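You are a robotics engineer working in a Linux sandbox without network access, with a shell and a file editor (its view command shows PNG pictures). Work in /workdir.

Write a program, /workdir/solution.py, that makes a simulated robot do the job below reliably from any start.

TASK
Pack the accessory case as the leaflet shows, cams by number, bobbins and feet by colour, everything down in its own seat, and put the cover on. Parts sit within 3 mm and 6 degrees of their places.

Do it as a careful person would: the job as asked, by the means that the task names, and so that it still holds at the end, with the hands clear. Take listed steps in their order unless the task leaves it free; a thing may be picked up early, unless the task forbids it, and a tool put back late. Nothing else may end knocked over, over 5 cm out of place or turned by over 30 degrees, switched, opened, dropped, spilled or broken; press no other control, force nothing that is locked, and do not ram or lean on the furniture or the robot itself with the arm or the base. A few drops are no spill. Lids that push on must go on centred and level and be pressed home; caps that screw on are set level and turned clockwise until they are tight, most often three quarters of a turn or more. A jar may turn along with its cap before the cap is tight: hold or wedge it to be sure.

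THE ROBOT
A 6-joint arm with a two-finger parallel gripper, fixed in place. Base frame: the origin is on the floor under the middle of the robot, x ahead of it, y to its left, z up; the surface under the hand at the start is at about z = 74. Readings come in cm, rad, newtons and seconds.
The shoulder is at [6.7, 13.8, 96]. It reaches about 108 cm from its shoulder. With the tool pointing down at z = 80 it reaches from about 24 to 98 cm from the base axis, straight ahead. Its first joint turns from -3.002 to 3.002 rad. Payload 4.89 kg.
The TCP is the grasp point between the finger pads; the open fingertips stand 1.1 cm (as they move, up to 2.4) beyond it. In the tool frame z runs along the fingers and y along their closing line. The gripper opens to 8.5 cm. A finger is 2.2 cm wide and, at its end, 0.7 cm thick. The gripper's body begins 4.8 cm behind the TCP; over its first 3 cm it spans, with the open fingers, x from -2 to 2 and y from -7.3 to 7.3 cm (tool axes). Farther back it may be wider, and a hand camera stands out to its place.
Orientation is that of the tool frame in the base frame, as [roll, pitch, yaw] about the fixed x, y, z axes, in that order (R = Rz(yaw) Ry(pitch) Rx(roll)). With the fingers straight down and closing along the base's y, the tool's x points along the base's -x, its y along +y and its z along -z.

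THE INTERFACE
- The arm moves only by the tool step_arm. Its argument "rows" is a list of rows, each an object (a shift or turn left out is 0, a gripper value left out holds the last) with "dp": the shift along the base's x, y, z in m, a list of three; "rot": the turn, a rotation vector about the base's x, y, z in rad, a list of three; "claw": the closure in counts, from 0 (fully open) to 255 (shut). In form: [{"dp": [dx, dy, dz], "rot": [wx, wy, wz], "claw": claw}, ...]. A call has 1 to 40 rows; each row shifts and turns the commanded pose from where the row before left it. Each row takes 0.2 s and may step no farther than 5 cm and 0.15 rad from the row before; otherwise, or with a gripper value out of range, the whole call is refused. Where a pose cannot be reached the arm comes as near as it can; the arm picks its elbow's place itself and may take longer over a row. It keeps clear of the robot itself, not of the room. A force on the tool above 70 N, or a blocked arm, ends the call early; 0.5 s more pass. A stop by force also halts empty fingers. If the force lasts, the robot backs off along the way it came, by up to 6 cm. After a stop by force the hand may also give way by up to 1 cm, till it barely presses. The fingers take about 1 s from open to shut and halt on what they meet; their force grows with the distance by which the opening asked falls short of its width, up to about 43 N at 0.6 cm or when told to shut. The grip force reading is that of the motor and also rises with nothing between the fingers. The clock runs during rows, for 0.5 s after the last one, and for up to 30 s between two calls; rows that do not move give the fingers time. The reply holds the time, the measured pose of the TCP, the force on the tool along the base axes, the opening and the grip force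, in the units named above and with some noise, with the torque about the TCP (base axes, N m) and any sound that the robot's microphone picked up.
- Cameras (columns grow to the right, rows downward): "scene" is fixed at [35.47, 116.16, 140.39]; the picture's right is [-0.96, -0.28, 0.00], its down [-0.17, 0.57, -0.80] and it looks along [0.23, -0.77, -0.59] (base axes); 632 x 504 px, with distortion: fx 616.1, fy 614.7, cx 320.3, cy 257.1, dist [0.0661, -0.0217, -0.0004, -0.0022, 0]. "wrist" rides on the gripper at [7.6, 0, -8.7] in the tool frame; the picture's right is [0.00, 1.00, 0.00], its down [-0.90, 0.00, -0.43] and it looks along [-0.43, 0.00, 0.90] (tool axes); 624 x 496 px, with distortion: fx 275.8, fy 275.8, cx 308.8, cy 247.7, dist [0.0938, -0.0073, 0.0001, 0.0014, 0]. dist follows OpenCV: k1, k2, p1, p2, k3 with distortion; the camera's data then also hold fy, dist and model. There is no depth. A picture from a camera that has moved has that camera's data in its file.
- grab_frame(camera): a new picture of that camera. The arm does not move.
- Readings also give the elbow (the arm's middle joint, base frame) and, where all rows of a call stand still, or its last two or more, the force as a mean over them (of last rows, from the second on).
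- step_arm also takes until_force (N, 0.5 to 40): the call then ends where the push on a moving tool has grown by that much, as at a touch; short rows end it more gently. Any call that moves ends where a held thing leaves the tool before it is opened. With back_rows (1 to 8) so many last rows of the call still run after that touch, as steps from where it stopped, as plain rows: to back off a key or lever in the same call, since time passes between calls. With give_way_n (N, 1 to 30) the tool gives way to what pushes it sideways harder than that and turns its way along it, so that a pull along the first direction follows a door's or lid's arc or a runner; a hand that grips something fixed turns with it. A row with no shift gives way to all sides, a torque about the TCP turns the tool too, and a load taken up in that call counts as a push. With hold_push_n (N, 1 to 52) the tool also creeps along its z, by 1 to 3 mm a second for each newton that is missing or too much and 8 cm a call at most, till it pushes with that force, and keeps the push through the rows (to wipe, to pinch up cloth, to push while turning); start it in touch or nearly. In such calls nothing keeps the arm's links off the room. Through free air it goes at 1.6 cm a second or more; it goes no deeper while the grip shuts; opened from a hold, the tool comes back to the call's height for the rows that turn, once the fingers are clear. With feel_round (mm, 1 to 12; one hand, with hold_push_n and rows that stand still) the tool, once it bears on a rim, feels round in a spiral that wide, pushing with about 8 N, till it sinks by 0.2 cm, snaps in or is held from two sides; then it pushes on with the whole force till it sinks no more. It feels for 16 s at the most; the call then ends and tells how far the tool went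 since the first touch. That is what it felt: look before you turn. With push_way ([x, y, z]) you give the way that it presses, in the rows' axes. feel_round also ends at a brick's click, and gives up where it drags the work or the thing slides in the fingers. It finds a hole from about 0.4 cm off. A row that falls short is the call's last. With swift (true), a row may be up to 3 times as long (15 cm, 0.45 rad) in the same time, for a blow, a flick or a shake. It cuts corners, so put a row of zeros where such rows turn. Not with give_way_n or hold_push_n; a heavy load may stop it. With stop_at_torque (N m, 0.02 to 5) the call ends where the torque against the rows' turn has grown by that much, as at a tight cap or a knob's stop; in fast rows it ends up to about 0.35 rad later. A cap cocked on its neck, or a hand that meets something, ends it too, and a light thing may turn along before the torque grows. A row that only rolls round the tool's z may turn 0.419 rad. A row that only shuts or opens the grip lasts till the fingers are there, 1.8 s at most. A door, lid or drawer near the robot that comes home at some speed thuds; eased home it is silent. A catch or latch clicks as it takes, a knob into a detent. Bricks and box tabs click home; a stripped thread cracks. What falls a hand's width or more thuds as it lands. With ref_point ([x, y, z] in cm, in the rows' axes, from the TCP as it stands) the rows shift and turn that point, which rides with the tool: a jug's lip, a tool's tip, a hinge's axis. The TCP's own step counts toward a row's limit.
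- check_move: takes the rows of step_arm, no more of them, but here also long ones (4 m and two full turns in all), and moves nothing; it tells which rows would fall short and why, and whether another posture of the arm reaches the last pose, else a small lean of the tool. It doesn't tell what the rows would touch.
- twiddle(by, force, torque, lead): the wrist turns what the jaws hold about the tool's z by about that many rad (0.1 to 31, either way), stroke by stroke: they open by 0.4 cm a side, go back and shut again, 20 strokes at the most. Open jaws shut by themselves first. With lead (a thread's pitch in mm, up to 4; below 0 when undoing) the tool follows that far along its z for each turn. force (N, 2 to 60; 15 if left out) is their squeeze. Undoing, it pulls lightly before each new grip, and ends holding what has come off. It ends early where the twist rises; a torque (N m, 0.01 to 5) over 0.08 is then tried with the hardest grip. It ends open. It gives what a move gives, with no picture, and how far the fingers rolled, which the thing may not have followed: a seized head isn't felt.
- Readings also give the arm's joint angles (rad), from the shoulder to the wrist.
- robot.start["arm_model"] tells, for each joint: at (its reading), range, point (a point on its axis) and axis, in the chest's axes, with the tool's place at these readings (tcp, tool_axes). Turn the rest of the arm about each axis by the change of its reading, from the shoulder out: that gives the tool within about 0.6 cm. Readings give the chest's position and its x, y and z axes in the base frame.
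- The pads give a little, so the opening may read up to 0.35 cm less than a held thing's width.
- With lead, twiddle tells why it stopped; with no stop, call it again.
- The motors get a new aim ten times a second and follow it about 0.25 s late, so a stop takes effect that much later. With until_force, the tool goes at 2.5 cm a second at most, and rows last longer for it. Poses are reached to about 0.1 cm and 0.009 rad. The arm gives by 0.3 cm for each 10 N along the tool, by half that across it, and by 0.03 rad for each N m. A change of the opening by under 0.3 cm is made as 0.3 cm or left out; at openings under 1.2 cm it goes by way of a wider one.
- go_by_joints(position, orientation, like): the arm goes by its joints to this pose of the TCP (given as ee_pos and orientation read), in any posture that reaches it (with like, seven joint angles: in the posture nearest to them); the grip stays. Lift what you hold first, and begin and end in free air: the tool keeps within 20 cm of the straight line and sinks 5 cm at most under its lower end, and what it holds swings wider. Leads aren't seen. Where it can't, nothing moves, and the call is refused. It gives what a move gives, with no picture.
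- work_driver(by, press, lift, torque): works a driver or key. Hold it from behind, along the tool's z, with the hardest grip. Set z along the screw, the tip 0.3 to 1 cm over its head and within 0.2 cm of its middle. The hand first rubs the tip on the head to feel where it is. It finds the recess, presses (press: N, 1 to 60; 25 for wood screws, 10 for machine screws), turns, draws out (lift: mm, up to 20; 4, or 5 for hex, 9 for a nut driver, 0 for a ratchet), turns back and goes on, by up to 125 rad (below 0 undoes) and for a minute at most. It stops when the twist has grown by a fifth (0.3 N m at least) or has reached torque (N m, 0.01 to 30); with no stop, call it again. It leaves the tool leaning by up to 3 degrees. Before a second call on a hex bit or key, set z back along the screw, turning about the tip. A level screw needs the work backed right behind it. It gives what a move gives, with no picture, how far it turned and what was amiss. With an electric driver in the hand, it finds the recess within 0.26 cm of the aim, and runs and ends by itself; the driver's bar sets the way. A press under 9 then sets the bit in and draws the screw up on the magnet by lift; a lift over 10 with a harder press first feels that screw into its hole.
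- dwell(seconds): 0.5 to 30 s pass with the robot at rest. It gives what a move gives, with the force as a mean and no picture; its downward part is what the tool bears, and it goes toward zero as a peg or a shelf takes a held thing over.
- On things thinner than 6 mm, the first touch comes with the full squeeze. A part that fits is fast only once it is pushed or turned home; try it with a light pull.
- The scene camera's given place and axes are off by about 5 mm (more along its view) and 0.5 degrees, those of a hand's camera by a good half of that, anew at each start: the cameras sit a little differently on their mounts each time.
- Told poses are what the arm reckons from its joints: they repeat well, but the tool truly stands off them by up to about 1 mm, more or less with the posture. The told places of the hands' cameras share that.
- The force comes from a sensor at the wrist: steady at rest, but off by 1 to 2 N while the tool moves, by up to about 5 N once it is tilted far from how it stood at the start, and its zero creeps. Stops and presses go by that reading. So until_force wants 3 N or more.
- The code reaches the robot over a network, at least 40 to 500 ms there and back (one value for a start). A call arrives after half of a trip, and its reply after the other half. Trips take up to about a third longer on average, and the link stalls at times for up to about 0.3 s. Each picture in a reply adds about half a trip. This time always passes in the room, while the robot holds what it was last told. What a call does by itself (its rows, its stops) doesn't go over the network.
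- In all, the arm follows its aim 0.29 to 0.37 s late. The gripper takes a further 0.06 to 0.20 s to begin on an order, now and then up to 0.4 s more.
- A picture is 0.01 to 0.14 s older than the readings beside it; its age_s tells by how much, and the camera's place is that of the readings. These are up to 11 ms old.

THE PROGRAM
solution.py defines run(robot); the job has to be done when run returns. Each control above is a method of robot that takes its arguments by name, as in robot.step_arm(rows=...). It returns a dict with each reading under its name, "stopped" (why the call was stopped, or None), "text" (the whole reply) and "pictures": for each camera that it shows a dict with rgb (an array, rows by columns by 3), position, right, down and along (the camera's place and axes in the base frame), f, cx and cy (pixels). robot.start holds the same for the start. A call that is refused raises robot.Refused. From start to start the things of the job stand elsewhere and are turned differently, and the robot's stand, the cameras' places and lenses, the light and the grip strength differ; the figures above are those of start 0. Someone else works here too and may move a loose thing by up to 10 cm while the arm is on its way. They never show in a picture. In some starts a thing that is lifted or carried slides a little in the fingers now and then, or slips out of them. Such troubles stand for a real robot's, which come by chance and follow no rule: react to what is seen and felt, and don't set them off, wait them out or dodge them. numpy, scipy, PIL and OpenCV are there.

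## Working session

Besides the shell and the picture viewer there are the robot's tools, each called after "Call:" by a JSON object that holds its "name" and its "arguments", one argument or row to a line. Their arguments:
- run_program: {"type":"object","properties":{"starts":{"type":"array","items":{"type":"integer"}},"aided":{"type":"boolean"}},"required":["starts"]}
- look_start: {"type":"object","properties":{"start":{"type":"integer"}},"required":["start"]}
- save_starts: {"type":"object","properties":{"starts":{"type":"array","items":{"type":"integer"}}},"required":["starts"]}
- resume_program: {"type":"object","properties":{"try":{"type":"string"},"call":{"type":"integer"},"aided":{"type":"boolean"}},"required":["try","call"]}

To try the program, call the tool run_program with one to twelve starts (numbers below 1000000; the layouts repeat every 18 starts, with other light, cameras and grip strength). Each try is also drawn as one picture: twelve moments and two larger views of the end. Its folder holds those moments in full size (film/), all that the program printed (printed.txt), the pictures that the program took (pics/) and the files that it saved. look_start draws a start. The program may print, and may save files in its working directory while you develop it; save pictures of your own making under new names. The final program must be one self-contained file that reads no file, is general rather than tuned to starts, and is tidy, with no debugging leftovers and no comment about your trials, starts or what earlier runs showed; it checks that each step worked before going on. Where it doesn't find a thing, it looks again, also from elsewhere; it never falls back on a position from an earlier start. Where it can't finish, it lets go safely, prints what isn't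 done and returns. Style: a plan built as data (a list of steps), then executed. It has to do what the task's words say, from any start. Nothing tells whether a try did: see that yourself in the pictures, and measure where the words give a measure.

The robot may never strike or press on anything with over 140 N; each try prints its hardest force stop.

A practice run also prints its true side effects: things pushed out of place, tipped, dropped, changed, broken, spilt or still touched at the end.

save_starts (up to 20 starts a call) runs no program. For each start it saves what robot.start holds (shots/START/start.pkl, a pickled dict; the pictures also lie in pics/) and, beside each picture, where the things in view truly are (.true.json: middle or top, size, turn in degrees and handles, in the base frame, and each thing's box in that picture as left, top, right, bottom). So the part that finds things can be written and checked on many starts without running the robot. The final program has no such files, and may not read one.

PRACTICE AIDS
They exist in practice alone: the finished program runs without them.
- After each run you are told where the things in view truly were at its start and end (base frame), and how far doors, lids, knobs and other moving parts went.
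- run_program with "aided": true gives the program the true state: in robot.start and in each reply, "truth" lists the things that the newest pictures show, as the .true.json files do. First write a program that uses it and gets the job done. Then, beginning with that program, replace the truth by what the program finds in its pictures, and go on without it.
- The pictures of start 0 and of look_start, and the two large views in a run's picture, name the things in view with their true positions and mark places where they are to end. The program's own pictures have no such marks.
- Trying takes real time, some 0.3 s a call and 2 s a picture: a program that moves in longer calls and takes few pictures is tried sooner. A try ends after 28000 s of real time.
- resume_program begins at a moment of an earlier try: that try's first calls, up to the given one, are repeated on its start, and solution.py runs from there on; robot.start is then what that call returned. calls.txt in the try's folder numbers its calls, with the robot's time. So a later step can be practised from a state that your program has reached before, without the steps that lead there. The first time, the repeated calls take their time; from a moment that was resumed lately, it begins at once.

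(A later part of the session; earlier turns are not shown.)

View /workdir/pics/t.png

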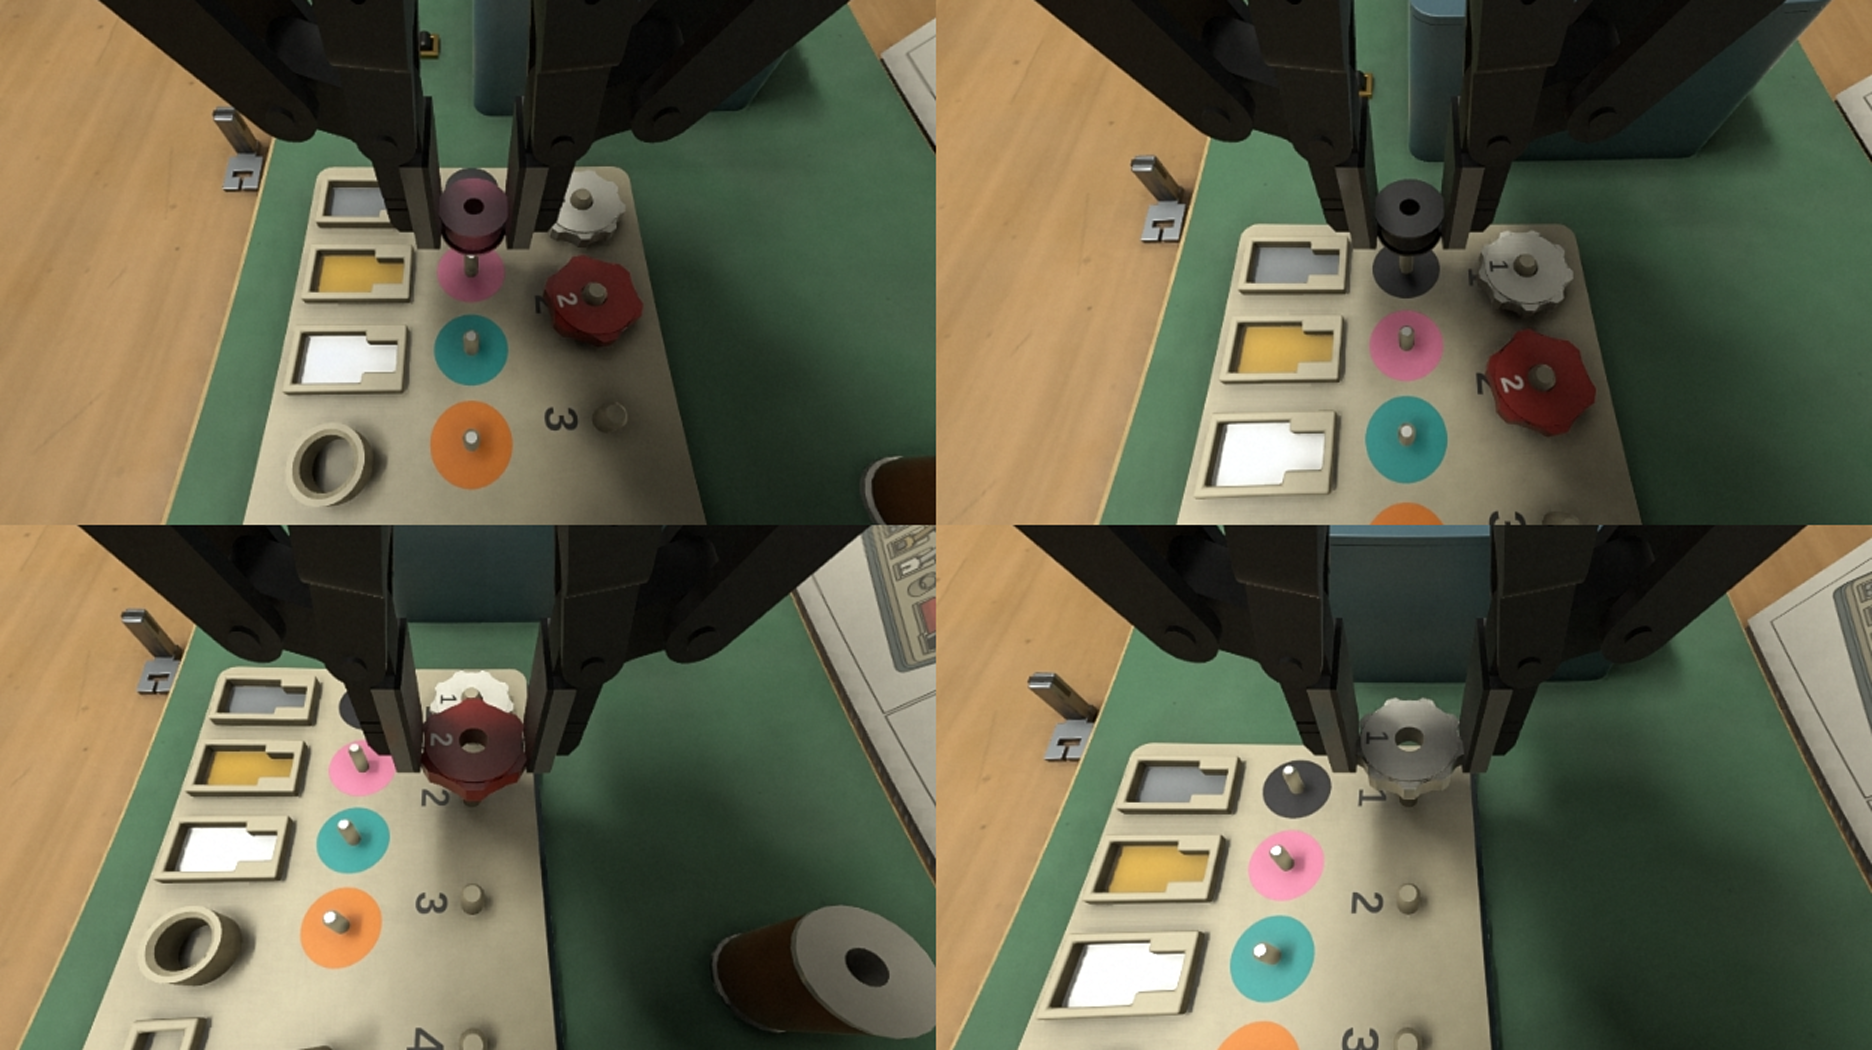

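```bash
cd /workdir && ls -la . src runs shots | head -120 && cat src/p1_geom.py
```

```text
.:
total 60
drwxr-xr-x  7 agent agent 4096 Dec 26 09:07 .
drwxr-xr-x 22 root  root  4096 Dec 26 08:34 ..
-rw-r--r--  1 agent agent 1893 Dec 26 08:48 base.py
-rw-r--r--  1 agent agent 1410 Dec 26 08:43 lib.py
-rw-r--r--  1 agent agent 3714 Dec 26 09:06 m2.py
-rw-r--r--  1 agent agent 2172 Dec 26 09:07 m3.py
-rw-r--r--  1 agent agent 3004 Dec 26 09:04 m_tray.py
-rw-r--r--  1 agent agent 3029 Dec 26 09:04 measure.py
drwxr-xr-x  2 agent agent 4096 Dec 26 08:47 pics
drwxr-xr-x  7 agent agent 4096 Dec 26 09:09 runs
drwxr-xr-x 36 agent agent 4096 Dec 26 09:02 shots
-rw-r--r--  1 agent agent 3365 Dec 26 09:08 solution.py
drwxr-xr-x  2 agent agent 4096 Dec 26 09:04 src
drwxr-xr-x  3 agent agent 4096 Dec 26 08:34 start0
-rw-r--r--  1 agent agent 1299 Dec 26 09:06 tray5.pkl

runs:
total 28
drwxr-xr-x 7 agent agent 4096 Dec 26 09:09 .
drwxr-xr-x 7 agent agent 4096 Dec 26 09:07 ..
drwxr-xr-x 3 agent agent 4096 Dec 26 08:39 002_start1
drwxr-xr-x 4 agent agent 4096 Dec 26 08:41 003_start0
drwxr-xr-x 4 agent agent 4096 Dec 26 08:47 004_start0
drwxr-xr-x 4 agent agent 4096 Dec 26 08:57 005_start0
drwxr-xr-x 4 agent agent 4096 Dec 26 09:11 007_start0

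shots:
total 144
drwxr-xr-x 36 agent agent 4096 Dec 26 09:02 .
drwxr-xr-x  7 agent agent 4096 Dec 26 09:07 ..
drwxr-xr-x  3 agent agent 4096 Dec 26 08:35 0
drwxr-xr-x  3 agent agent 4096 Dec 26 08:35 1
drwxr-xr-x  3 agent agent 4096 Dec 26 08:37 10
drwxr-xr-x  3 agent agent 4096 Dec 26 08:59 1000
drwxr-xr-x  3 agent agent 4096 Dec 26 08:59 1001
drwxr-xr-x  3 agent agent 4096 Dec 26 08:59 1002
drwxr-xr-x  3 agent agent 4096 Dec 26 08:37 11
drwxr-xr-x  3 agent agent 4096 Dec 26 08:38 12
drwxr-xr-x  3 agent agent 4096 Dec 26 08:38 13
drwxr-xr-x  3 agent agent 4096 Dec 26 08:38 14
drwxr-xr-x  3 agent agent 4096 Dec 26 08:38 15
drwxr-xr-x  3 agent agent 4096 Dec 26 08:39 16
drwxr-xr-x  3 agent agent 4096 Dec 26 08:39 17
drwxr-xr-x  3 agent agent 4096 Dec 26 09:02 18
drwxr-xr-x  3 agent agent 4096 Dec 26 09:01 19
drwxr-xr-x  3 agent agent 4096 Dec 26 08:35 2
drwxr-xr-x  3 agent agent 4096 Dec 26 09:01 22
drwxr-xr-x  3 agent agent 4096 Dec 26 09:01 24
drwxr-xr-x  3 agent agent 4096 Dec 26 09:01 25
drwxr-xr-x  3 agent agent 4096 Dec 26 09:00 26
drwxr-xr-x  3 agent agent 4096 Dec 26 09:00 28
drwxr-xr-x  3 agent agent 4096 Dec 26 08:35 3
drwxr-xr-x  3 agent agent 4096 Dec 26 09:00 35
drwxr-xr-x  3 agent agent 4096 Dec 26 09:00 37
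drwxr-xr-x  3 agent agent 4096 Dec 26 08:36 4
drwxr-xr-x  3 agent agent 4096 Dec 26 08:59 40
drwxr-xr-x  3 agent agent 4096 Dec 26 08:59 42
drwxr-xr-x  3 agent agent 4096 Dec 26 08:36 5
drwxr-xr-x  3 agent agent 4096 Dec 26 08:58 5003
drwxr-xr-x  3 agent agent 4096 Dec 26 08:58 5004
drwxr-xr-x  3 agent agent 4096 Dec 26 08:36 6
drwxr-xr-x  3 agent agent 4096 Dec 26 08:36 7
drwxr-xr-x  3 agent agent 4096 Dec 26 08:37 8
drwxr-xr-x  3 agent agent 4096 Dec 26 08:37 9

src:
total 28
drwxr-xr-x 2 agent agent 4096 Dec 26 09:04 .
drwxr-xr-x 7 agent agent 4096 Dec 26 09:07 ..
-rw-r--r-- 1 agent agent 9037 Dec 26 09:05 p1_geom.py
-rw-r--r-- 1 agent agent 6200 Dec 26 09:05 p3_vision.py
"""Pack the sewing accessory case as its leaflet shows and put the cover on.

Lengths are in cm and angles in rad; a pose is a 4x4 matrix. Every thing is a small solid model
that is fitted to the edges in the hand camera's pictures. PLAN lists the steps, Packer does them.
"""
import itertools
from dataclasses import dataclass, field
from functools import lru_cache

import cv2
import numpy as np
from scipy import ndimage
from scipy.spatial import ConvexHull
from scipy.spatial.transform import Rotation

# ------------------------------------------------------------------------------------- geometry

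X, Y, Z = np.eye(3)


def pose(p=(0, 0, 0), R=None):
    T = np.eye(4)
    T[:3, 3] = p
    if R is not None:
        T[:3, :3] = R
    return T


def turn(rotvec):
    return cv2.Rodrigues(np.asarray(rotvec, float))[0]


def rotvec(R):
    return Rotation.from_matrix(R[:3, :3]).as_rotvec()


def twist(x):
    return pose(x[:3], turn(x[3:6]))


def inv(T):
    return pose(-T[:3, :3].T @ T[:3, 3], T[:3, :3].T)


def carry(T, points):
    return np.asarray(points, float) @ T[:3, :3].T + T[:3, 3]


def shifted(T, by):
    return pose(by) @ T


def wrap(angle):
    return (angle + np.pi) % (2 * np.pi) - np.pi


def norm(v):
    return np.linalg.norm(v, axis=-1)


def unit(v):
    return v / (norm(v)[..., None] + 1e-12)


def angle_between(a, b):
    return float(np.arccos(np.clip(unit(a) @ unit(b), -1, 1)))


def swing(a, b):
    """The rotation vector of the least turn that brings direction a to direction b."""
    return unit(np.cross(a, b)) * angle_between(a, b)


def heading(T):
    return float(np.arctan2(T[1, 0], T[0, 0]))


def circle(x, y, z, r, n, start=0.0, end=2 * np.pi):
    a = start + (end - start) * (np.arange(n) + 0.5) / n
    return np.c_[x + r * np.cos(a), y + r * np.sin(a), np.full(n, z)]


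def corners(xs, ys, zs):
    return np.array(list(itertools.product(xs, ys, zs)), float)


class Convex:
    """A convex solid, given by points that span it."""

    def __init__(self, points):
        hull = ConvexHull(points)
        self.points = hull.points[hull.vertices]
        self.triangles = hull.points[hull.simplices]
        planes = np.unique(hull.equations.round(6), axis=0)
        self.normals, self.offsets = planes[:, :3], planes[:, 3]
        self.middle = self.points.mean(0)
        self.radius = norm(self.points - self.middle).max()

    def distance(self, points):
        """A lower bound of the signed distance."""
        return (points @ self.normals.T + self.offsets).max(-1)

    def hides(self, points, eye, grow):
        ray = eye - points
        along = np.clip(((self.middle - points) * ray).sum(1) / (ray * ray).sum(1), 0, 1)
        hidden = norm(points + along[:, None] * ray - self.middle) < self.radius + abs(grow)
        depth = points[hidden] @ self.normals.T + self.offsets - grow
        rate = ray[hidden] @ self.normals.T
        t = -depth / np.where(abs(rate) < 1e-9, 1e-9, rate)
        enter = np.where(rate <= -1e-9, t, 0).max(1, initial=0)
        leave = np.where(rate > -1e-9, t, 1).min(1, initial=1)
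        hidden[hidden] = enter < leave
        return hidden

    def skin(self, step):
        """Points all over the surface, about a step apart."""
        points = []
        for tri in self.triangles:
            a, b, c = np.roll(tri, -int(norm(tri - np.roll(tri, 1, 0)).argmin()), 0)
            for s in np.linspace(0, 1, int(norm(c - a) / step) + 2):
                end = a + s * (c - a)
                points.append(np.linspace(b, end, int(norm(end - b) / step) + 2))
        points = np.vstack(points)
        keep = np.unique((points / step).round(), axis=0, return_index=True)[1]
        return np.vstack([self.points, points[keep]])


class Shape:
    """A thing's solids, and the edges of it that can show in a picture."""

    def __init__(self, step=0.15):
        self.step = step
        self.solids, self.cones = [], []
        self.points, self.tangents = np.zeros((0, 3)), np.zeros((0, 3))

    def add_edges(self, points, tangents):
        self.points = np.vstack([self.points, points])
        self.tangents = np.vstack([self.tangents, tangents])

    def samples(self, a, b):
        a, b = np.asarray(a, float), np.asarray(b, float)
        n = max(1, int(norm(b - a) / self.step + 0.137))
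        return a + np.outer((np.arange(n) + 0.5) / n, b - a), np.tile(unit(b - a), (n, 1))

    def line(self, a, b):
        self.add_edges(*self.samples(a, b))

    def outline(self, xy, z):
        for a, b in zip(xy, xy[1:] + xy[:1]):
            self.line((*a, z), (*b, z))

    def ring(self, x, y, z, r, start=0.0, end=2 * np.pi):
        points = circle(x, y, z, r, max(3, int(r * (end - start) / self.step + 0.137)), start, end)
        self.add_edges(points, unit(np.cross(Z, points - (x, y, z))))

    def rounded(self, a, b, r, z):
        """The outline of a rectangle with half sides a and b and round corners."""
        for k, (sx, sy) in enumerate([(1, 1), (-1, 1), (-1, -1), (1, -1)]):
            self.ring(sx * (a - r), sy * (b - r), z, r, k * np.pi / 2, (k + 1) * np.pi / 2)
        for s in (1, -1):
            self.line((r - a, s * b, z), (a - r, s * b, z))
            self.line((s * a, r - b, z), (s * a, b - r, z))

    def block(self, xs, ys, zs):
        self.solids.append(Convex(corners(xs, ys, zs)))

    def box(self, xs, ys, zs):
        self.block(xs, ys, zs)
        for a, b in itertools.combinations(corners(xs, ys, zs), 2):
            if np.count_nonzero(a != b) == 1:
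                self.line(a, b)

    def slab(self, a, b, r, zs):
        self.solids.append(Convex(np.vstack([circle(x, y, z, r, 12) for x, y, z in
                                             corners((r - a, a - r), (r - b, b - r), zs)])))

    def cone(self, z0, r0, z1, r1, x=0.0, y=0.0, sides=True):
        self.solids.append(Convex(np.vstack([circle(x, y, z0, r0, 16), circle(x, y, z1, r1, 16)])))
        if sides:
            self.cones.append((x, y, z0, r0, z1, r1))

    def edges(self, eye):
        """The points and tangents of the edges that the shape itself does not hide from the eye."""
        found = [(self.points, self.tangents)]
        for x, y, z0, r0, z1, r1 in self.cones:
            dx, dy, dz = eye - (x, y, z0)
            cosine = (r0 - (r0 - r1) / (z1 - z0) * dz) / (np.hypot(dx, dy) + 1e-9)
            if abs(cosine) < 1:
                for a in np.arctan2(dy, dx) + np.arccos(cosine) * np.array([1, -1]):
                    out = np.array([np.cos(a), np.sin(a), 0])
                    found.append(self.samples((x, y, z0) + r0 * out, (x, y, z1) + r1 * out))
        points, tangents = (np.vstack(a) for a in zip(*found))
        seen = ~self.hides(points, eye, -0.012)
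        return points[seen], tangents[seen]

    def hides(self, points, eye, grow):
        hidden = np.zeros(len(points), bool)
        for solid in self.solids:
            hidden |= solid.hides(points, eye, grow)
        return hidden

    def distance(self, points):
        return np.min([solid.distance(points) for solid in self.solids], 0)

    @lru_cache(maxsize=None)
    def hull(self):
        return Convex(np.vstack([solid.points for solid in self.solids]))

    @lru_cache(maxsize=None)
    def skin(self):
        return np.vstack([solid.skin(min(0.8, max(0.25, solid.radius / 8))) for solid in self.solids])


# --------------------------------------------------------------------------------------- the hand

OPEN_GAP = 8.53
PAD_HALF = 1.1
DOWN = np.diag([-1.0, 1.0, -1.0])
CAMERA = pose((7.63, 0, -8.75), np.array([[0, 1, 0], [-0.9026, 0, -0.4305], [-0.4305, 0, 0.9026]]).T)


def tip_reach(gap):
    """How far the fingertips stand beyond the TCP at this opening."""
    return float(np.sqrt(5.7 ** 2 - ((gap - 1.27) / 2) ** 2)) - 3.28


@lru_cache(maxsize=None)
def _hand(gap, whole):
    hand, inner, tip = Shape(), gap / 2, tip_reach(gap)

    def link(half, outline):
        for side in (1, -1):
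            hand.solids.append(Convex([(x, side * y, z) for x in (-half, half) for y, z in outline]))

    link(PAD_HALF, [(inner, tip), (inner + 0.75, tip), (inner + 1.45, tip - 3.75), (inner, tip - 3.75)])
    link(1.95, [(inner + 0.1, tip - 3.75), (inner + 1.5, tip - 3.75), (inner + 1.5, tip - 4.9), (2.0, -8.0),
                (0.6, -7.3), (inner + 0.1, tip - 4.6)])
    link(1.35, [(inner + 0.4, tip - 3.5), (inner + 1.5, tip - 3.5), (inner + 3.2, tip - 4.7),
                (6.3 + 0.12 * gap, -6.2 - 0.25 * gap), (3.5, -9.0)])
    hand.block((-2.0, 2.0), (-4.0, 4.0), (-8.5, -6.0))
    hand.cone(-15.0, 4.0, -7.5, 4.0)
    if whole:
        hand.cone(-24.0, 4.6, -15.0, 4.6)
        hand.solids.append(Convex(np.vstack([carry(CAMERA, corners((-2.3, 2.3), (-2.3, 2.3), (-3.8, 0.0))),
                                             corners((3.0,), (-1.5, 1.5), (-14.0, -11.0))])))
    return hand


def hand_shape(gap, whole=True):
    """The gripper in the tool frame; whole, with the wrist and the camera."""
    return _hand(round(float(np.clip(gap, 0, OPEN_GAP)) * 20) / 20, whole)
```

```bash
cd /workdir && cat src/p3_vision.py && cat measure.py && cat m_tray.py && cat lib.py && cat base.py && cat solution.py
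```

```text
# --------------------------------------------------------------------------------------- pictures

class View:
    """One picture. A picture of the hand camera also holds the tool's pose and the fingers' opening."""

    def __init__(self, picture, tool=None, gap=OPEN_GAP, mount=None):
        self.rgb = cv2.GaussianBlur(np.asarray(picture["rgb"], np.float32), (0, 0), 0.6)
        self.focal = np.array([picture["f"], picture.get("fy", picture["f"])], float)
        self.centre = np.array([picture["cx"], picture["cy"]], float)
        self.dist = np.array(picture.get("dist", np.zeros(5)), float)
        self.tool, self.gap = tool, gap
        if tool is None:
            self.camera = pose(picture["position"], np.c_[picture["right"], picture["down"], picture["along"]])
        else:
            self.camera = tool @ mount

    def lens(self, points):
        """Pixels of points that are given in the camera's frame."""
        depth = np.maximum(points[..., 2], 0.5)
        x, y = np.clip(points[..., 0] / depth, -2, 2), np.clip(points[..., 1] / depth, -2, 2)
        k1, k2, p1, p2, k3 = self.dist
        r2 = x * x + y * y
        gain = 1 + r2 * (k1 + r2 * (k2 + r2 * k3))
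        return np.stack([x * gain + 2 * p1 * x * y + p2 * (r2 + 2 * x * x),
                         y * gain + 2 * p2 * x * y + p1 * (r2 + 2 * y * y)], -1) * self.focal + self.centre

    def pixels(self, points):
        return self.lens(carry(inv(self.camera), points))

    def inside(self, uv, border=4):
        return ((uv > border) & (uv < np.array(self.rgb.shape[1::-1]) - 1 - border)).all(-1)

    def sample(self, uv, image=None):
        uv = np.asarray(uv, np.float32)
        image = self.rgb if image is None else image
        if not uv.size:
            return np.zeros(uv.shape[:-1] + image.shape[2:], np.float32)
        grid = uv.reshape(len(uv), -1, 2)
        out = cv2.remap(image, grid, None, cv2.INTER_LINEAR, borderMode=cv2.BORDER_REPLICATE)
        return out.reshape(uv.shape[:-1] + image.shape[2:])

    def sees(self, points, others=()):
        """Which points lie in the picture, not hidden by the hand or by the (shape, pose) pairs given."""
        seen = self.inside(self.pixels(points))
        screens = [(shape, T, 0.08) for shape, T in others]
        if self.tool is not None:
            screens.append((hand_shape(self.gap, False), self.tool, 0.06))
        for shape, T, grow in screens:
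            back = inv(T)
            seen[seen] = ~shape.hides(carry(back, points[seen]), carry(back, self.camera[:3, 3]), grow)
        return seen

    def edges(self, shape, T, others=()):
        """A shape's visible edge points in its own frame, with their pixels and normals in the picture."""
        points, tangents = shape.edges(carry(inv(T), self.camera[:3, 3]))
        seen = self.sees(carry(T, points), others)
        points, tangents = points[seen], tangents[seen]
        uv = self.pixels(carry(T, points))
        along = self.pixels(carry(T, points + 0.05 * tangents)) - uv
        long = norm(along) > 0.3 * np.median(norm(along)) if len(along) else np.zeros(0, bool)
        return points[long], uv[long], unit(along[long])[:, ::-1] * (1, -1)

    def nearest_edges(self, uv, normals, reach):
        """How far along each normal the likeliest edge lies (px), and how clear it is (0 to 1)."""
        steps = np.arange(-np.ceil(reach) - 1.5, np.ceil(reach) + 1.6, 0.5)
        line = uv[:, None] + steps[:, None] * normals[:, None]
        side = (normals[:, ::-1] * (1, -1))[:, None]
        profile = sum(self.sample(line + s * side) for s in (-1, 0, 1)) / 3
        slope = norm(profile[:, 2:] - profile[:, :-2]) / (norm(profile).mean(1, keepdims=True) + 30)
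        before, here, after = slope[:, :-2], slope[:, 1:-1], slope[:, 2:]
        steps = steps[2:-2]
        clear = np.where((here >= before) & (here > after), here ** 2 / (here ** 2 + 0.035 ** 2), 0)
        best = (clear * here ** 0.3 * np.exp(-(steps / reach) ** 2)).argmax(1)
        before, here, after, clear = (a[np.arange(len(best)), best] for a in (before, here, after, clear))
        peak = np.clip(0.25 * (before - after) / np.minimum(before - 2 * here + after, -1e-9), -0.25, 0.25)
        return steps[best] + peak, clear


@dataclass
class Sighting:
    """A shape in a view; place(x) gives the camera's pose and the shape's for the unknowns x."""
    view: View
    shape: Shape
    place: callable
    others: list = ()


def fit_edges(sightings, spread, reaches, x=None):
    """Find the unknowns, each about zero with the spread given, that lay the shapes on the pictures' edges.

    Returns them, the share of the edge points that found an edge, and the number of those points.
    """
    spread = np.asarray(spread, float)
    x = np.zeros(len(spread)) if x is None else np.array(x, float)
    share, count = 0.0, 0
    for reach in reaches:
        slopes, misses, weights = [], [], []
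        for s in sightings:
            camera, T = s.place(x)
            here = inv(camera) @ T
            points, uv, normals = s.view.edges(s.shape, s.view.camera @ here, s.others)
            miss, clear = s.view.nearest_edges(uv, normals, reach)
            slope = np.zeros((len(uv), len(x)))
            for i, step in enumerate(np.eye(len(x)) * 1e-4):
                camera, T = s.place(x + step)
                there = inv(camera) @ T
                if not np.array_equal(here, there):
                    slope[:, i] = ((s.view.lens(carry(there, points)) - uv) * normals).sum(1) / 1e-4
            slopes.append(slope)
            misses.append(miss)
            weights.append(clear)
        slope, miss, clear = np.vstack(slopes), np.concatenate(misses), np.concatenate(weights)
        step = np.zeros(len(x))
        for _ in range(5):
            weight = 0.5 * clear / (1 + ((miss - slope @ step) / (0.4 * reach)) ** 2) ** 2
            step = np.linalg.solve(slope.T * weight @ slope + np.diag(spread ** -2),
                                   slope.T * weight @ miss - x / spread ** 2)
        x = x + step
        count = len(miss)
        share = float((clear * np.exp(-((miss - slope @ step) / 1.3) ** 2)).sum() / max(count, 1))
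    return x, share, count
import sys,time
exec(open('/workdir/src/p1_geom.py').read()); exec(open('/workdir/src/p3_vision.py').read())
import lib
from scipy.optimize import least_squares
np.set_printoptions(precision=3,suppress=True,linewidth=170)
def told(c): 
    U,_,Vt=np.linalg.svd(np.c_[c['right'],c['down'],c['along']]); return pose(c['position'],U@Vt)
def mkview(path,D=np.eye(4),gap=OPEN_GAP):
    c=lib.pic(path); return View(c,told(c)@inv(CAMERA),gap,CAMERA@D)
def overlay(v,items,T0=None,size=None,f=3):
    im=np.clip(v.rgb*(150/np.percentile(v.rgb,90)),0,255).astype(np.uint8); im=cv2.resize(im,None,fx=f,fy=f,interpolation=cv2.INTER_CUBIC)
    for shape,T in items:
        _,uv,n=v.edges(shape,T)
        for p in uv: cv2.circle(im,tuple(np.round((p+.5)*f-.5).astype(int)),1,(255,0,255),-1)
    if size:
        c=(v.pixels(T0)+.5)*f; im=cv2.getRectSubPix(im,(size,size),tuple(map(float,c)))
    return im[::-1,::-1]
def fit_dims(build,P,views,T,free_pose,D=None,fit_cam=False,reaches=(3,2,2,1.5,1.5,1.5),arm=0.0,fixed=()):
    """dims P (dict), pose twist, camera correction, per-view shift"""
    keys=[k for k in P if k not in fixed]; nk=len(keys); nv=len(views)
    x=np.r_[[P[k] for k in keys],np.zeros(12+3*nv)]; x0=x.copy()
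    sp=np.r_[np.full(nk,.3),np.where(free_pose,1.,1e-6),np.r_[[.4]*3,[.01]*3] if fit_cam else np.full(6,1e-6),np.full(3*nv,max(arm,1e-6))]
    cams=[v.camera.copy() for v in views]
    def rel(x,i): return inv(pose(x[nk+12+3*i:nk+15+3*i])@cams[i]@twist(x[nk+6:nk+12]))@T@twist(x[nk:nk+6])
    def allpts(shape,eye):
        h=shape.hides; shape.hides=lambda p,e,g:np.zeros(len(p),bool); r=shape.edges(eye); shape.hides=h; return r
    for reach in reaches:
        mk=lambda x:build({**P,**dict(zip(keys,x[:nk]))})
        S=mk(x); Ss=[mk(x+1e-4*np.eye(len(x))[j]) for j in range(nk)]
        J=[];M=[];W=[]
        for i,v in enumerate(views):
            H=rel(x,i); eye=inv(H)[:3,3]; p,t=allpts(S,eye)
            ok=~S.hides(p,eye,-.012)&v.sees(carry(v.camera@H,p))
            uv=v.lens(carry(H,p[ok])); al=v.lens(carry(H,p[ok]+.05*t[ok]))-uv; n=unit(al)[:,::-1]*(1,-1)
            m,c=v.nearest_edges(uv,n,reach); Ji=np.zeros((len(uv),len(x)))
            for j in range(len(x)):
                if j<nk:
                    q=allpts(Ss[j],eye)[0]
                    if len(q)!=len(p): continue
                    u2=v.lens(carry(H,q[ok]))
                else: u2=v.lens(carry(rel(x+1e-4*np.eye(len(x))[j],i),p[ok]))
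                Ji[:,j]=((u2-uv)*n).sum(1)/1e-4
            J.append(Ji);M.append(m);W.append(c)
        J=np.vstack(J);M=np.concatenate(M);W=np.concatenate(W);d=np.zeros(len(x))
        for _ in range(6):
            w=W/(1+((M-J@d)/(.4*reach))**2)**2
            d=np.linalg.solve(J.T*w@J+np.diag(sp**-2),J.T*w@M-(x-x0)/sp**2)
        x=x+d; r=M-J@d
    print('n',len(r),'med',np.median(abs(r)).round(3),'share',(W*np.exp(-(r/1.3)**2)).mean().round(3))
    return {**P,**{k:round(float(a),3) for k,a in zip(keys,x[:nk])}},T@twist(x[nk:nk+6]),x[nk+6:nk+12],x[nk+12:].reshape(-1,3)
from measure import *
def tray(P,full=True):
    s=Shape(0.3); g=type('o',(),P)
    s.rounded(g.a,g.b,g.r,0); s.slab(g.a,g.b,g.r,(-g.t,0))
    for k in range(4):
        s.ring(P[f'b{k}'],g.bv,0,g.dr); s.cone(0,g.pr,g.ph,g.pr,P[f'b{k}'],g.bv,sides=full)
    if not full: return s
    s.rounded(g.A,g.B,g.R,-g.t); s.rounded(g.A,g.B,g.R,-g.T); s.slab(g.A,g.B,g.R,(-g.T,-g.t))
    for k in range(5):
        u=g.c0+(k-2)*g.cp; s.cone(0,g.cr,g.ch,g.cr,u,g.cv); s.cone(g.ch,g.cr,g.cH,g.cR,u,g.cv,sides=False); s.ring(u,g.cv,g.cH,g.cR); s.ring(u,g.cv,0,g.cr)
    for k in range(4):
        s.ring(P[f'b{k}'],g.bv,g.pH,g.pR); s.ring(P[f'b{k}'],g.bv,0,g.pr)
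    s.cone(0,g.rr,g.rh,g.rr,g.ru,g.rv); s.ring(g.ru,g.rv,g.rH,g.rR); s.ring(g.ru,g.rv,0,g.rr)
    for n in 'ot':
        u,v,h,ro,ri=[P[n+k] for k in ('u','v','h','ro','ri')]
        s.cone(0,ro,h,ro,u,v); s.ring(u,v,h,ro); s.ring(u,v,h,ri); s.ring(u,v,0,ro)
    for k in range(3):
        u=P[f'f{k}']; s.box((u-g.fo,u+g.fo),(g.fo0,g.fo1),(0,g.fh))
        s.outline([(u-g.fw,g.fv0),(u+g.fw,g.fv0),(u+g.fw,g.fv1),(u+g.fn,g.fv1),(u+g.fn,g.fv2),(u-g.fn,g.fv2),(u-g.fn,g.fv1),(u-g.fw,g.fv1)],g.fh)
    for w,zs in ((0,(g.kh,)),(g.kw,(0,g.kh))):
        for z in zs:
            s.outline([(g.k0-w,g.kv-g.kn-w),(g.k1-w,g.kv-g.kn-w),(g.k1-w,g.kv-g.kb-w),(g.k2+w,g.kv-g.kb-w),(g.k2+w,g.kv+g.kb+w),(g.k1-w,g.kv+g.kb+w),(g.k1-w,g.kv+g.kn+w),(g.k0-w,g.kv+g.kn+w)],z)
    s.block((g.k0-g.kw,g.k2),(g.kv-g.kn-g.kw,g.kv+g.kn+g.kw),(0,g.kh)); s.block((g.k1-g.kw,g.k2+g.kw),(g.kv-g.kb-g.kw,g.kv+g.kb+g.kw),(0,g.kh))
    return s
P=dict(a=10.8,b=6.75,r=.8,t=.8,A=11.1,B=7.05,R=1.1,T=1.6,b0=-8.8,b1=-5.6,b2=-2.45,b3=.7,bv=0,dr=1.33,pr=.25,ph=1.1,pH=1.35,pR=.17,
 c0=0,cp=4.2,cv=4.4,cr=.41,ch=.9,cH=1.2,cR=.27,ru=4.45,rv=0,rr=.33,rh=3.1,rH=3.4,rR=.22,ou=8.7,ov=0,oh=1.2,oro=1.62,ori=1.42,tu=1.35,tv=-4.2,th=1.2,tro=1.1,tri=.9,
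 f0=-8.7,f1=-5.3,f2=-1.9,fo=1.16,fo0=-6.1,fo1=-2.3,fh=.45,fw=.92,fn=.56,fv0=-5.87,fv1=-3.62,fv2=-2.52,k0=3.58,k1=7.8,k2=9.85,kv=-4.35,kn=.63,kb=.92,kw=.24,kh=.45)
if __name__=='__main__':
    names=[f'runs/005_start0/c{k}.pkl' for k in range(19)]
    views=[mkview(n) for n in names]
    T=pose((64.5,39,76.8),turn(-Z*np.pi/2))
    S=tray(P,False)
    x,sh,n=fit_edges([Sighting(v,S,lambda x,v=v:(v.camera@twist(x[6:]),T@twist(x))) for v in views[:16]],[1,1,1,1e-6,1e-6,.1,.4,.4,.4,.01,.01,.01],[10,8,6,4,3,2]);print(x,sh,n)
    T=T@twist(x);D=twist(x[6:]); views=[mkview(n,D) for n in names]
    P,T,d,arm=fit_dims(tray,P,views,T,[0,0,1,0,0,1],fit_cam=True,arm=0.03,reaches=(3,3,2,2,1.5,1.5))
    P,T,d2,arm=fit_dims(tray,P,[mkview(n,D@twist(d)) for n in names],T,[1,1,1,0,0,1],fit_cam=True,arm=0.03,reaches=(2,1.5,1.5),fixed=('c0','bv'))
    D=D@twist(d)@twist(d2)
    print(P);print(T[:3,3],np.degrees(heading(T)),D[:3,3],rotvec(D)*1000);print(arm.T)
    import pickle;pickle.dump((P,T,D),open('tray5.pkl','wb'))
    views=[mkview(n,D) for n in names]
    lib.save('t',np.vstack([overlay(views[k],[(tray(P),T)])[330:1050] for k in (1,6)]))
import pickle, numpy as np, cv2, json
def load(p):
    d=pickle.load(open(p,'rb')); return d
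def pic(p,cam='wrist'):
    return load(p)['pictures'][cam]
def proj(c,P):
    P=np.asarray(P,float); d=P-c['position']
    x=d@c['right']; y=d@c['down']; z=d@c['along']
    x=x/z;y=y/z; k1,k2,p1,p2,k3=c['dist']; r2=x*x+y*y
    g=1+k1*r2+k2*r2*r2+k3*r2**3
    xd=x*g+2*p1*x*y+p2*(r2+2*x*x); yd=y*g+p1*(r2+2*y*y)+2*p2*x*y
    return np.stack([c['f']*xd+c['cx'],c['fy']*yd+c['cy']],-1)
def ortho(c,o,u,v,w,h,res):
    U,V=np.meshgrid(np.arange(int(w/res))*res,np.arange(int(h/res))*res)
    P=np.array(o)+U[...,None]*np.array(u)+V[...,None]*np.array(v)
    q=proj(c,P).astype(np.float32)
    return cv2.remap(c['rgb'],q[...,0],q[...,1],cv2.INTER_CUBIC)
def save(n,im): cv2.imwrite(f'/workdir/pics/{n}.png',im[:,:,::-1] if im.ndim==3 else im)
def rays(c,uv):
    uv=np.asarray(uv,float).reshape(-1,1,2)
    K=np.array([[c['f'],0,c['cx']],[0,c['fy'],c['cy']],[0,0,1]])
    n=cv2.undistortPointsIter(uv,K,np.array(c['dist']),None,None,(3,30,1e-9)).reshape(-1,2)
    d=n[:,:1]*c['right']+n[:,1:]*c['down']+c['along']
    return d/np.linalg.norm(d,axis=1,keepdims=True)
def tri(cs,uvs):
    A=np.zeros((3,3));b=np.zeros(3)
    for c,uv in zip(cs,uvs):
        d=rays(c,uv)[0];M=np.eye(3)-np.outer(d,d);A+=M;b+=M@c['position']
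    P=np.linalg.solve(A,b)
    return P,max(np.linalg.norm(proj(c,P)-uv) for c,uv in zip(cs,uvs))
import numpy as np, cv2, pickle, time
from scipy.spatial.transform import Rotation as Rot

def R_of(o): return Rot.from_euler('xyz', o).as_matrix()
DOWN = np.array([[-1.,0,0],[0,1,0],[0,0,-1]])
def Rz(a): return Rot.from_euler('z', a).as_matrix()
def Ry(a): return Rot.from_euler('y', a).as_matrix()
def Rx(a): return Rot.from_euler('x', a).as_matrix()

class A:
    def __init__(s, robot):
        s.r=robot; s.last=robot.start
        s.p=np.array(robot.start['ee_pos'],float); s.R=R_of(robot.start['orientation']); s.n=0
    def go(s,p,R=None,step=4.5,rstep=0.14,**kw):
        R=s.R if R is None else R
        p=np.array(p,float)
        d=p-s.p; w=Rot.from_matrix(R@s.R.T).as_rotvec()
        n=int(max(1,np.ceil(np.linalg.norm(d)/step),np.ceil(np.linalg.norm(w)/rstep)))
        rows=[{'dp':list(d/n/100),'rot':list(w/n)} for _ in range(n)]
        for i in range(0,n,40):
            s.last=s.r.step_arm(rows=rows[i:i+40],**kw)
        s.p=p; s.R=R
        if s.last['stopped'] or np.linalg.norm(s.last['ee_pos']-p)>0.5:
            s.p=np.array(s.last['ee_pos']); s.R=R_of(s.last['orientation'])
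        return s.last
    def claw(s,c,n=1):
        s.last=s.r.step_arm(rows=[{'claw':int(c)}]*n); return s.last
    def snap(s,name,cam='wrist'):
        r=s.r.grab_frame(camera=cam)
        pickle.dump(r,open(f'{name}.pkl','wb'))
        return r
    def look(s,T,dist,az,pitch,name,via=None):
        """camera axis through T; az = heading of the view, pitch = angle of the view from straight down"""
        R=Rz(az)@Ry(-(pitch-0.4449))@DOWN
        along=R@np.array([-0.43,0,0.9027])
        p=np.array(T)-along*dist-R@np.array([7.6,0,-8.7])
        if via is not None:
            s.go([s.p[0],s.p[1],via]); s.go([p[0],p[1],via],R)
        r=s.go(p,R)
        if r['stopped'] or np.linalg.norm(r['ee_pos']-p)>0.3: print(name,r['stopped'],r['ee_pos'],p)
        return s.snap(name)
import numpy as np, cv2, pickle, time
from scipy.spatial.transform import Rotation as Rot

def R_of(o): return Rot.from_euler('xyz', o).as_matrix()
DOWN = np.array([[-1.,0,0],[0,1,0],[0,0,-1]])
def Rz(a): return Rot.from_euler('z', a).as_matrix()
def Ry(a): return Rot.from_euler('y', a).as_matrix()
def Rx(a): return Rot.from_euler('x', a).as_matrix()

class A:
    def __init__(s, robot):
        s.r=robot; s.last=robot.start
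        s.p=np.array(robot.start['ee_pos'],float); s.R=R_of(robot.start['orientation']); s.n=0
    def go(s,p,R=None,step=4.5,rstep=0.14,**kw):
        R=s.R if R is None else R
        p=np.array(p,float)
        d=p-s.p; w=Rot.from_matrix(R@s.R.T).as_rotvec()
        n=int(max(1,np.ceil(np.linalg.norm(d)/step),np.ceil(np.linalg.norm(w)/rstep)))
        rows=[{'dp':list(d/n/100),'rot':list(w/n)} for _ in range(n)]
        for i in range(0,n,40):
            s.last=s.r.step_arm(rows=rows[i:i+40],**kw)
        s.p=p; s.R=R
        if s.last['stopped'] or np.linalg.norm(s.last['ee_pos']-p)>0.5:
            s.p=np.array(s.last['ee_pos']); s.R=R_of(s.last['orientation'])
        return s.last
    def claw(s,c,n=1):
        s.last=s.r.step_arm(rows=[{'claw':int(c)}]*n); return s.last
    def snap(s,name,cam='wrist'):
        r=s.r.grab_frame(camera=cam)
        pickle.dump(r,open(f'{name}.pkl','wb'))
        return r
    def look(s,T,dist,az,pitch,name,via=None):
        """camera axis through T; az = heading of the view, pitch = angle of the view from straight down"""
        R=Rz(az)@Ry(-(pitch-0.4449))@DOWN
        along=R@np.array([-0.43,0,0.9027])
        p=np.array(T)-along*dist-R@np.array([7.6,0,-8.7])
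        if via is not None:
            s.go([s.p[0],s.p[1],via]); s.go([p[0],p[1],via],R)
        r=s.go(p,R)
        if r['stopped'] or np.linalg.norm(r['ee_pos']-p)>0.3: print(name,r['stopped'],r['ee_pos'],p)
        return s.snap(name)

def fine(a,p,R,n=3):
    for i in range(n+1):
        m=np.array(a.last['ee_pos']);Rm=R_of(a.last['orientation'])
        e=np.array(p)-m;w=Rot.from_matrix(R@Rm.T).as_rotvec()
        print('   err',(e*10).round(2),(w*1000).round(1),end='')
        if i<n: a.last=a.r.step_arm(rows=[{'dp':list(e/100),'rot':list(w)}])
    print(); a.p=np.array(p,float); a.R=R
def info(r,t=''): print(t,r['time'],r['ee_pos'],r['contact_force'],r['finger_gap'],r['gripper_force'],r['stopped'])
def run(robot):
    a=A(robot); o=np.array([.05,.075,.11])
    a.go([60,20,95],DOWN)
    R=Rz(np.pi/2)@DOWN
    for src,dst,z0,z1,w in [((71,15.5),(68.7,47.2),75.8,76.8,3.3),((64.5,22.5),(68.7,43.1),75.8,76.8,3.3),((58,8.5),(64.4,47.6),75.7,76.8,2.1),((58,22.5),(64.4,44.5),75.7,76.8,2.1)]:
        a.claw((1-(w+1)/8.53)*255)
        h=2.3+.15
        p=np.r_[src,z0+h]+o
        a.go(p+[0,0,3],R);fine(a,p+[0,0,3],R); a.go(p,R,step=1);fine(a,p,R,1)
        info(a.claw((1-(w-.4)/8.53)*255),'grip'); fine(a,p,R,0)
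        info(a.go(p+[0,0,4],step=1),'lift')
        q=np.r_[dst,z1+h]+o
        info(a.go(q+[0,0,3]),'over'); r=a.snap(f'h{src[0]}{src[1]}'); pickle.dump(a.last,open(f'hr{src[0]}{src[1]}.pkl','wb'))
        a.go(q+[0,0,1.6]);fine(a,q+[0,0,1.6],R,2)
        info(a.go(q-[0,0,.3],step=.12,until_force=4),'in %.2f'%q[2])
        info(a.claw((1-(w+.6)/8.53)*255),'open')
        a.go(a.p+[0,0,5]); r=a.snap(f'd{src[0]}{src[1]}')
    print([t for t in r['truth'] if t['centre'][1]>40])
```

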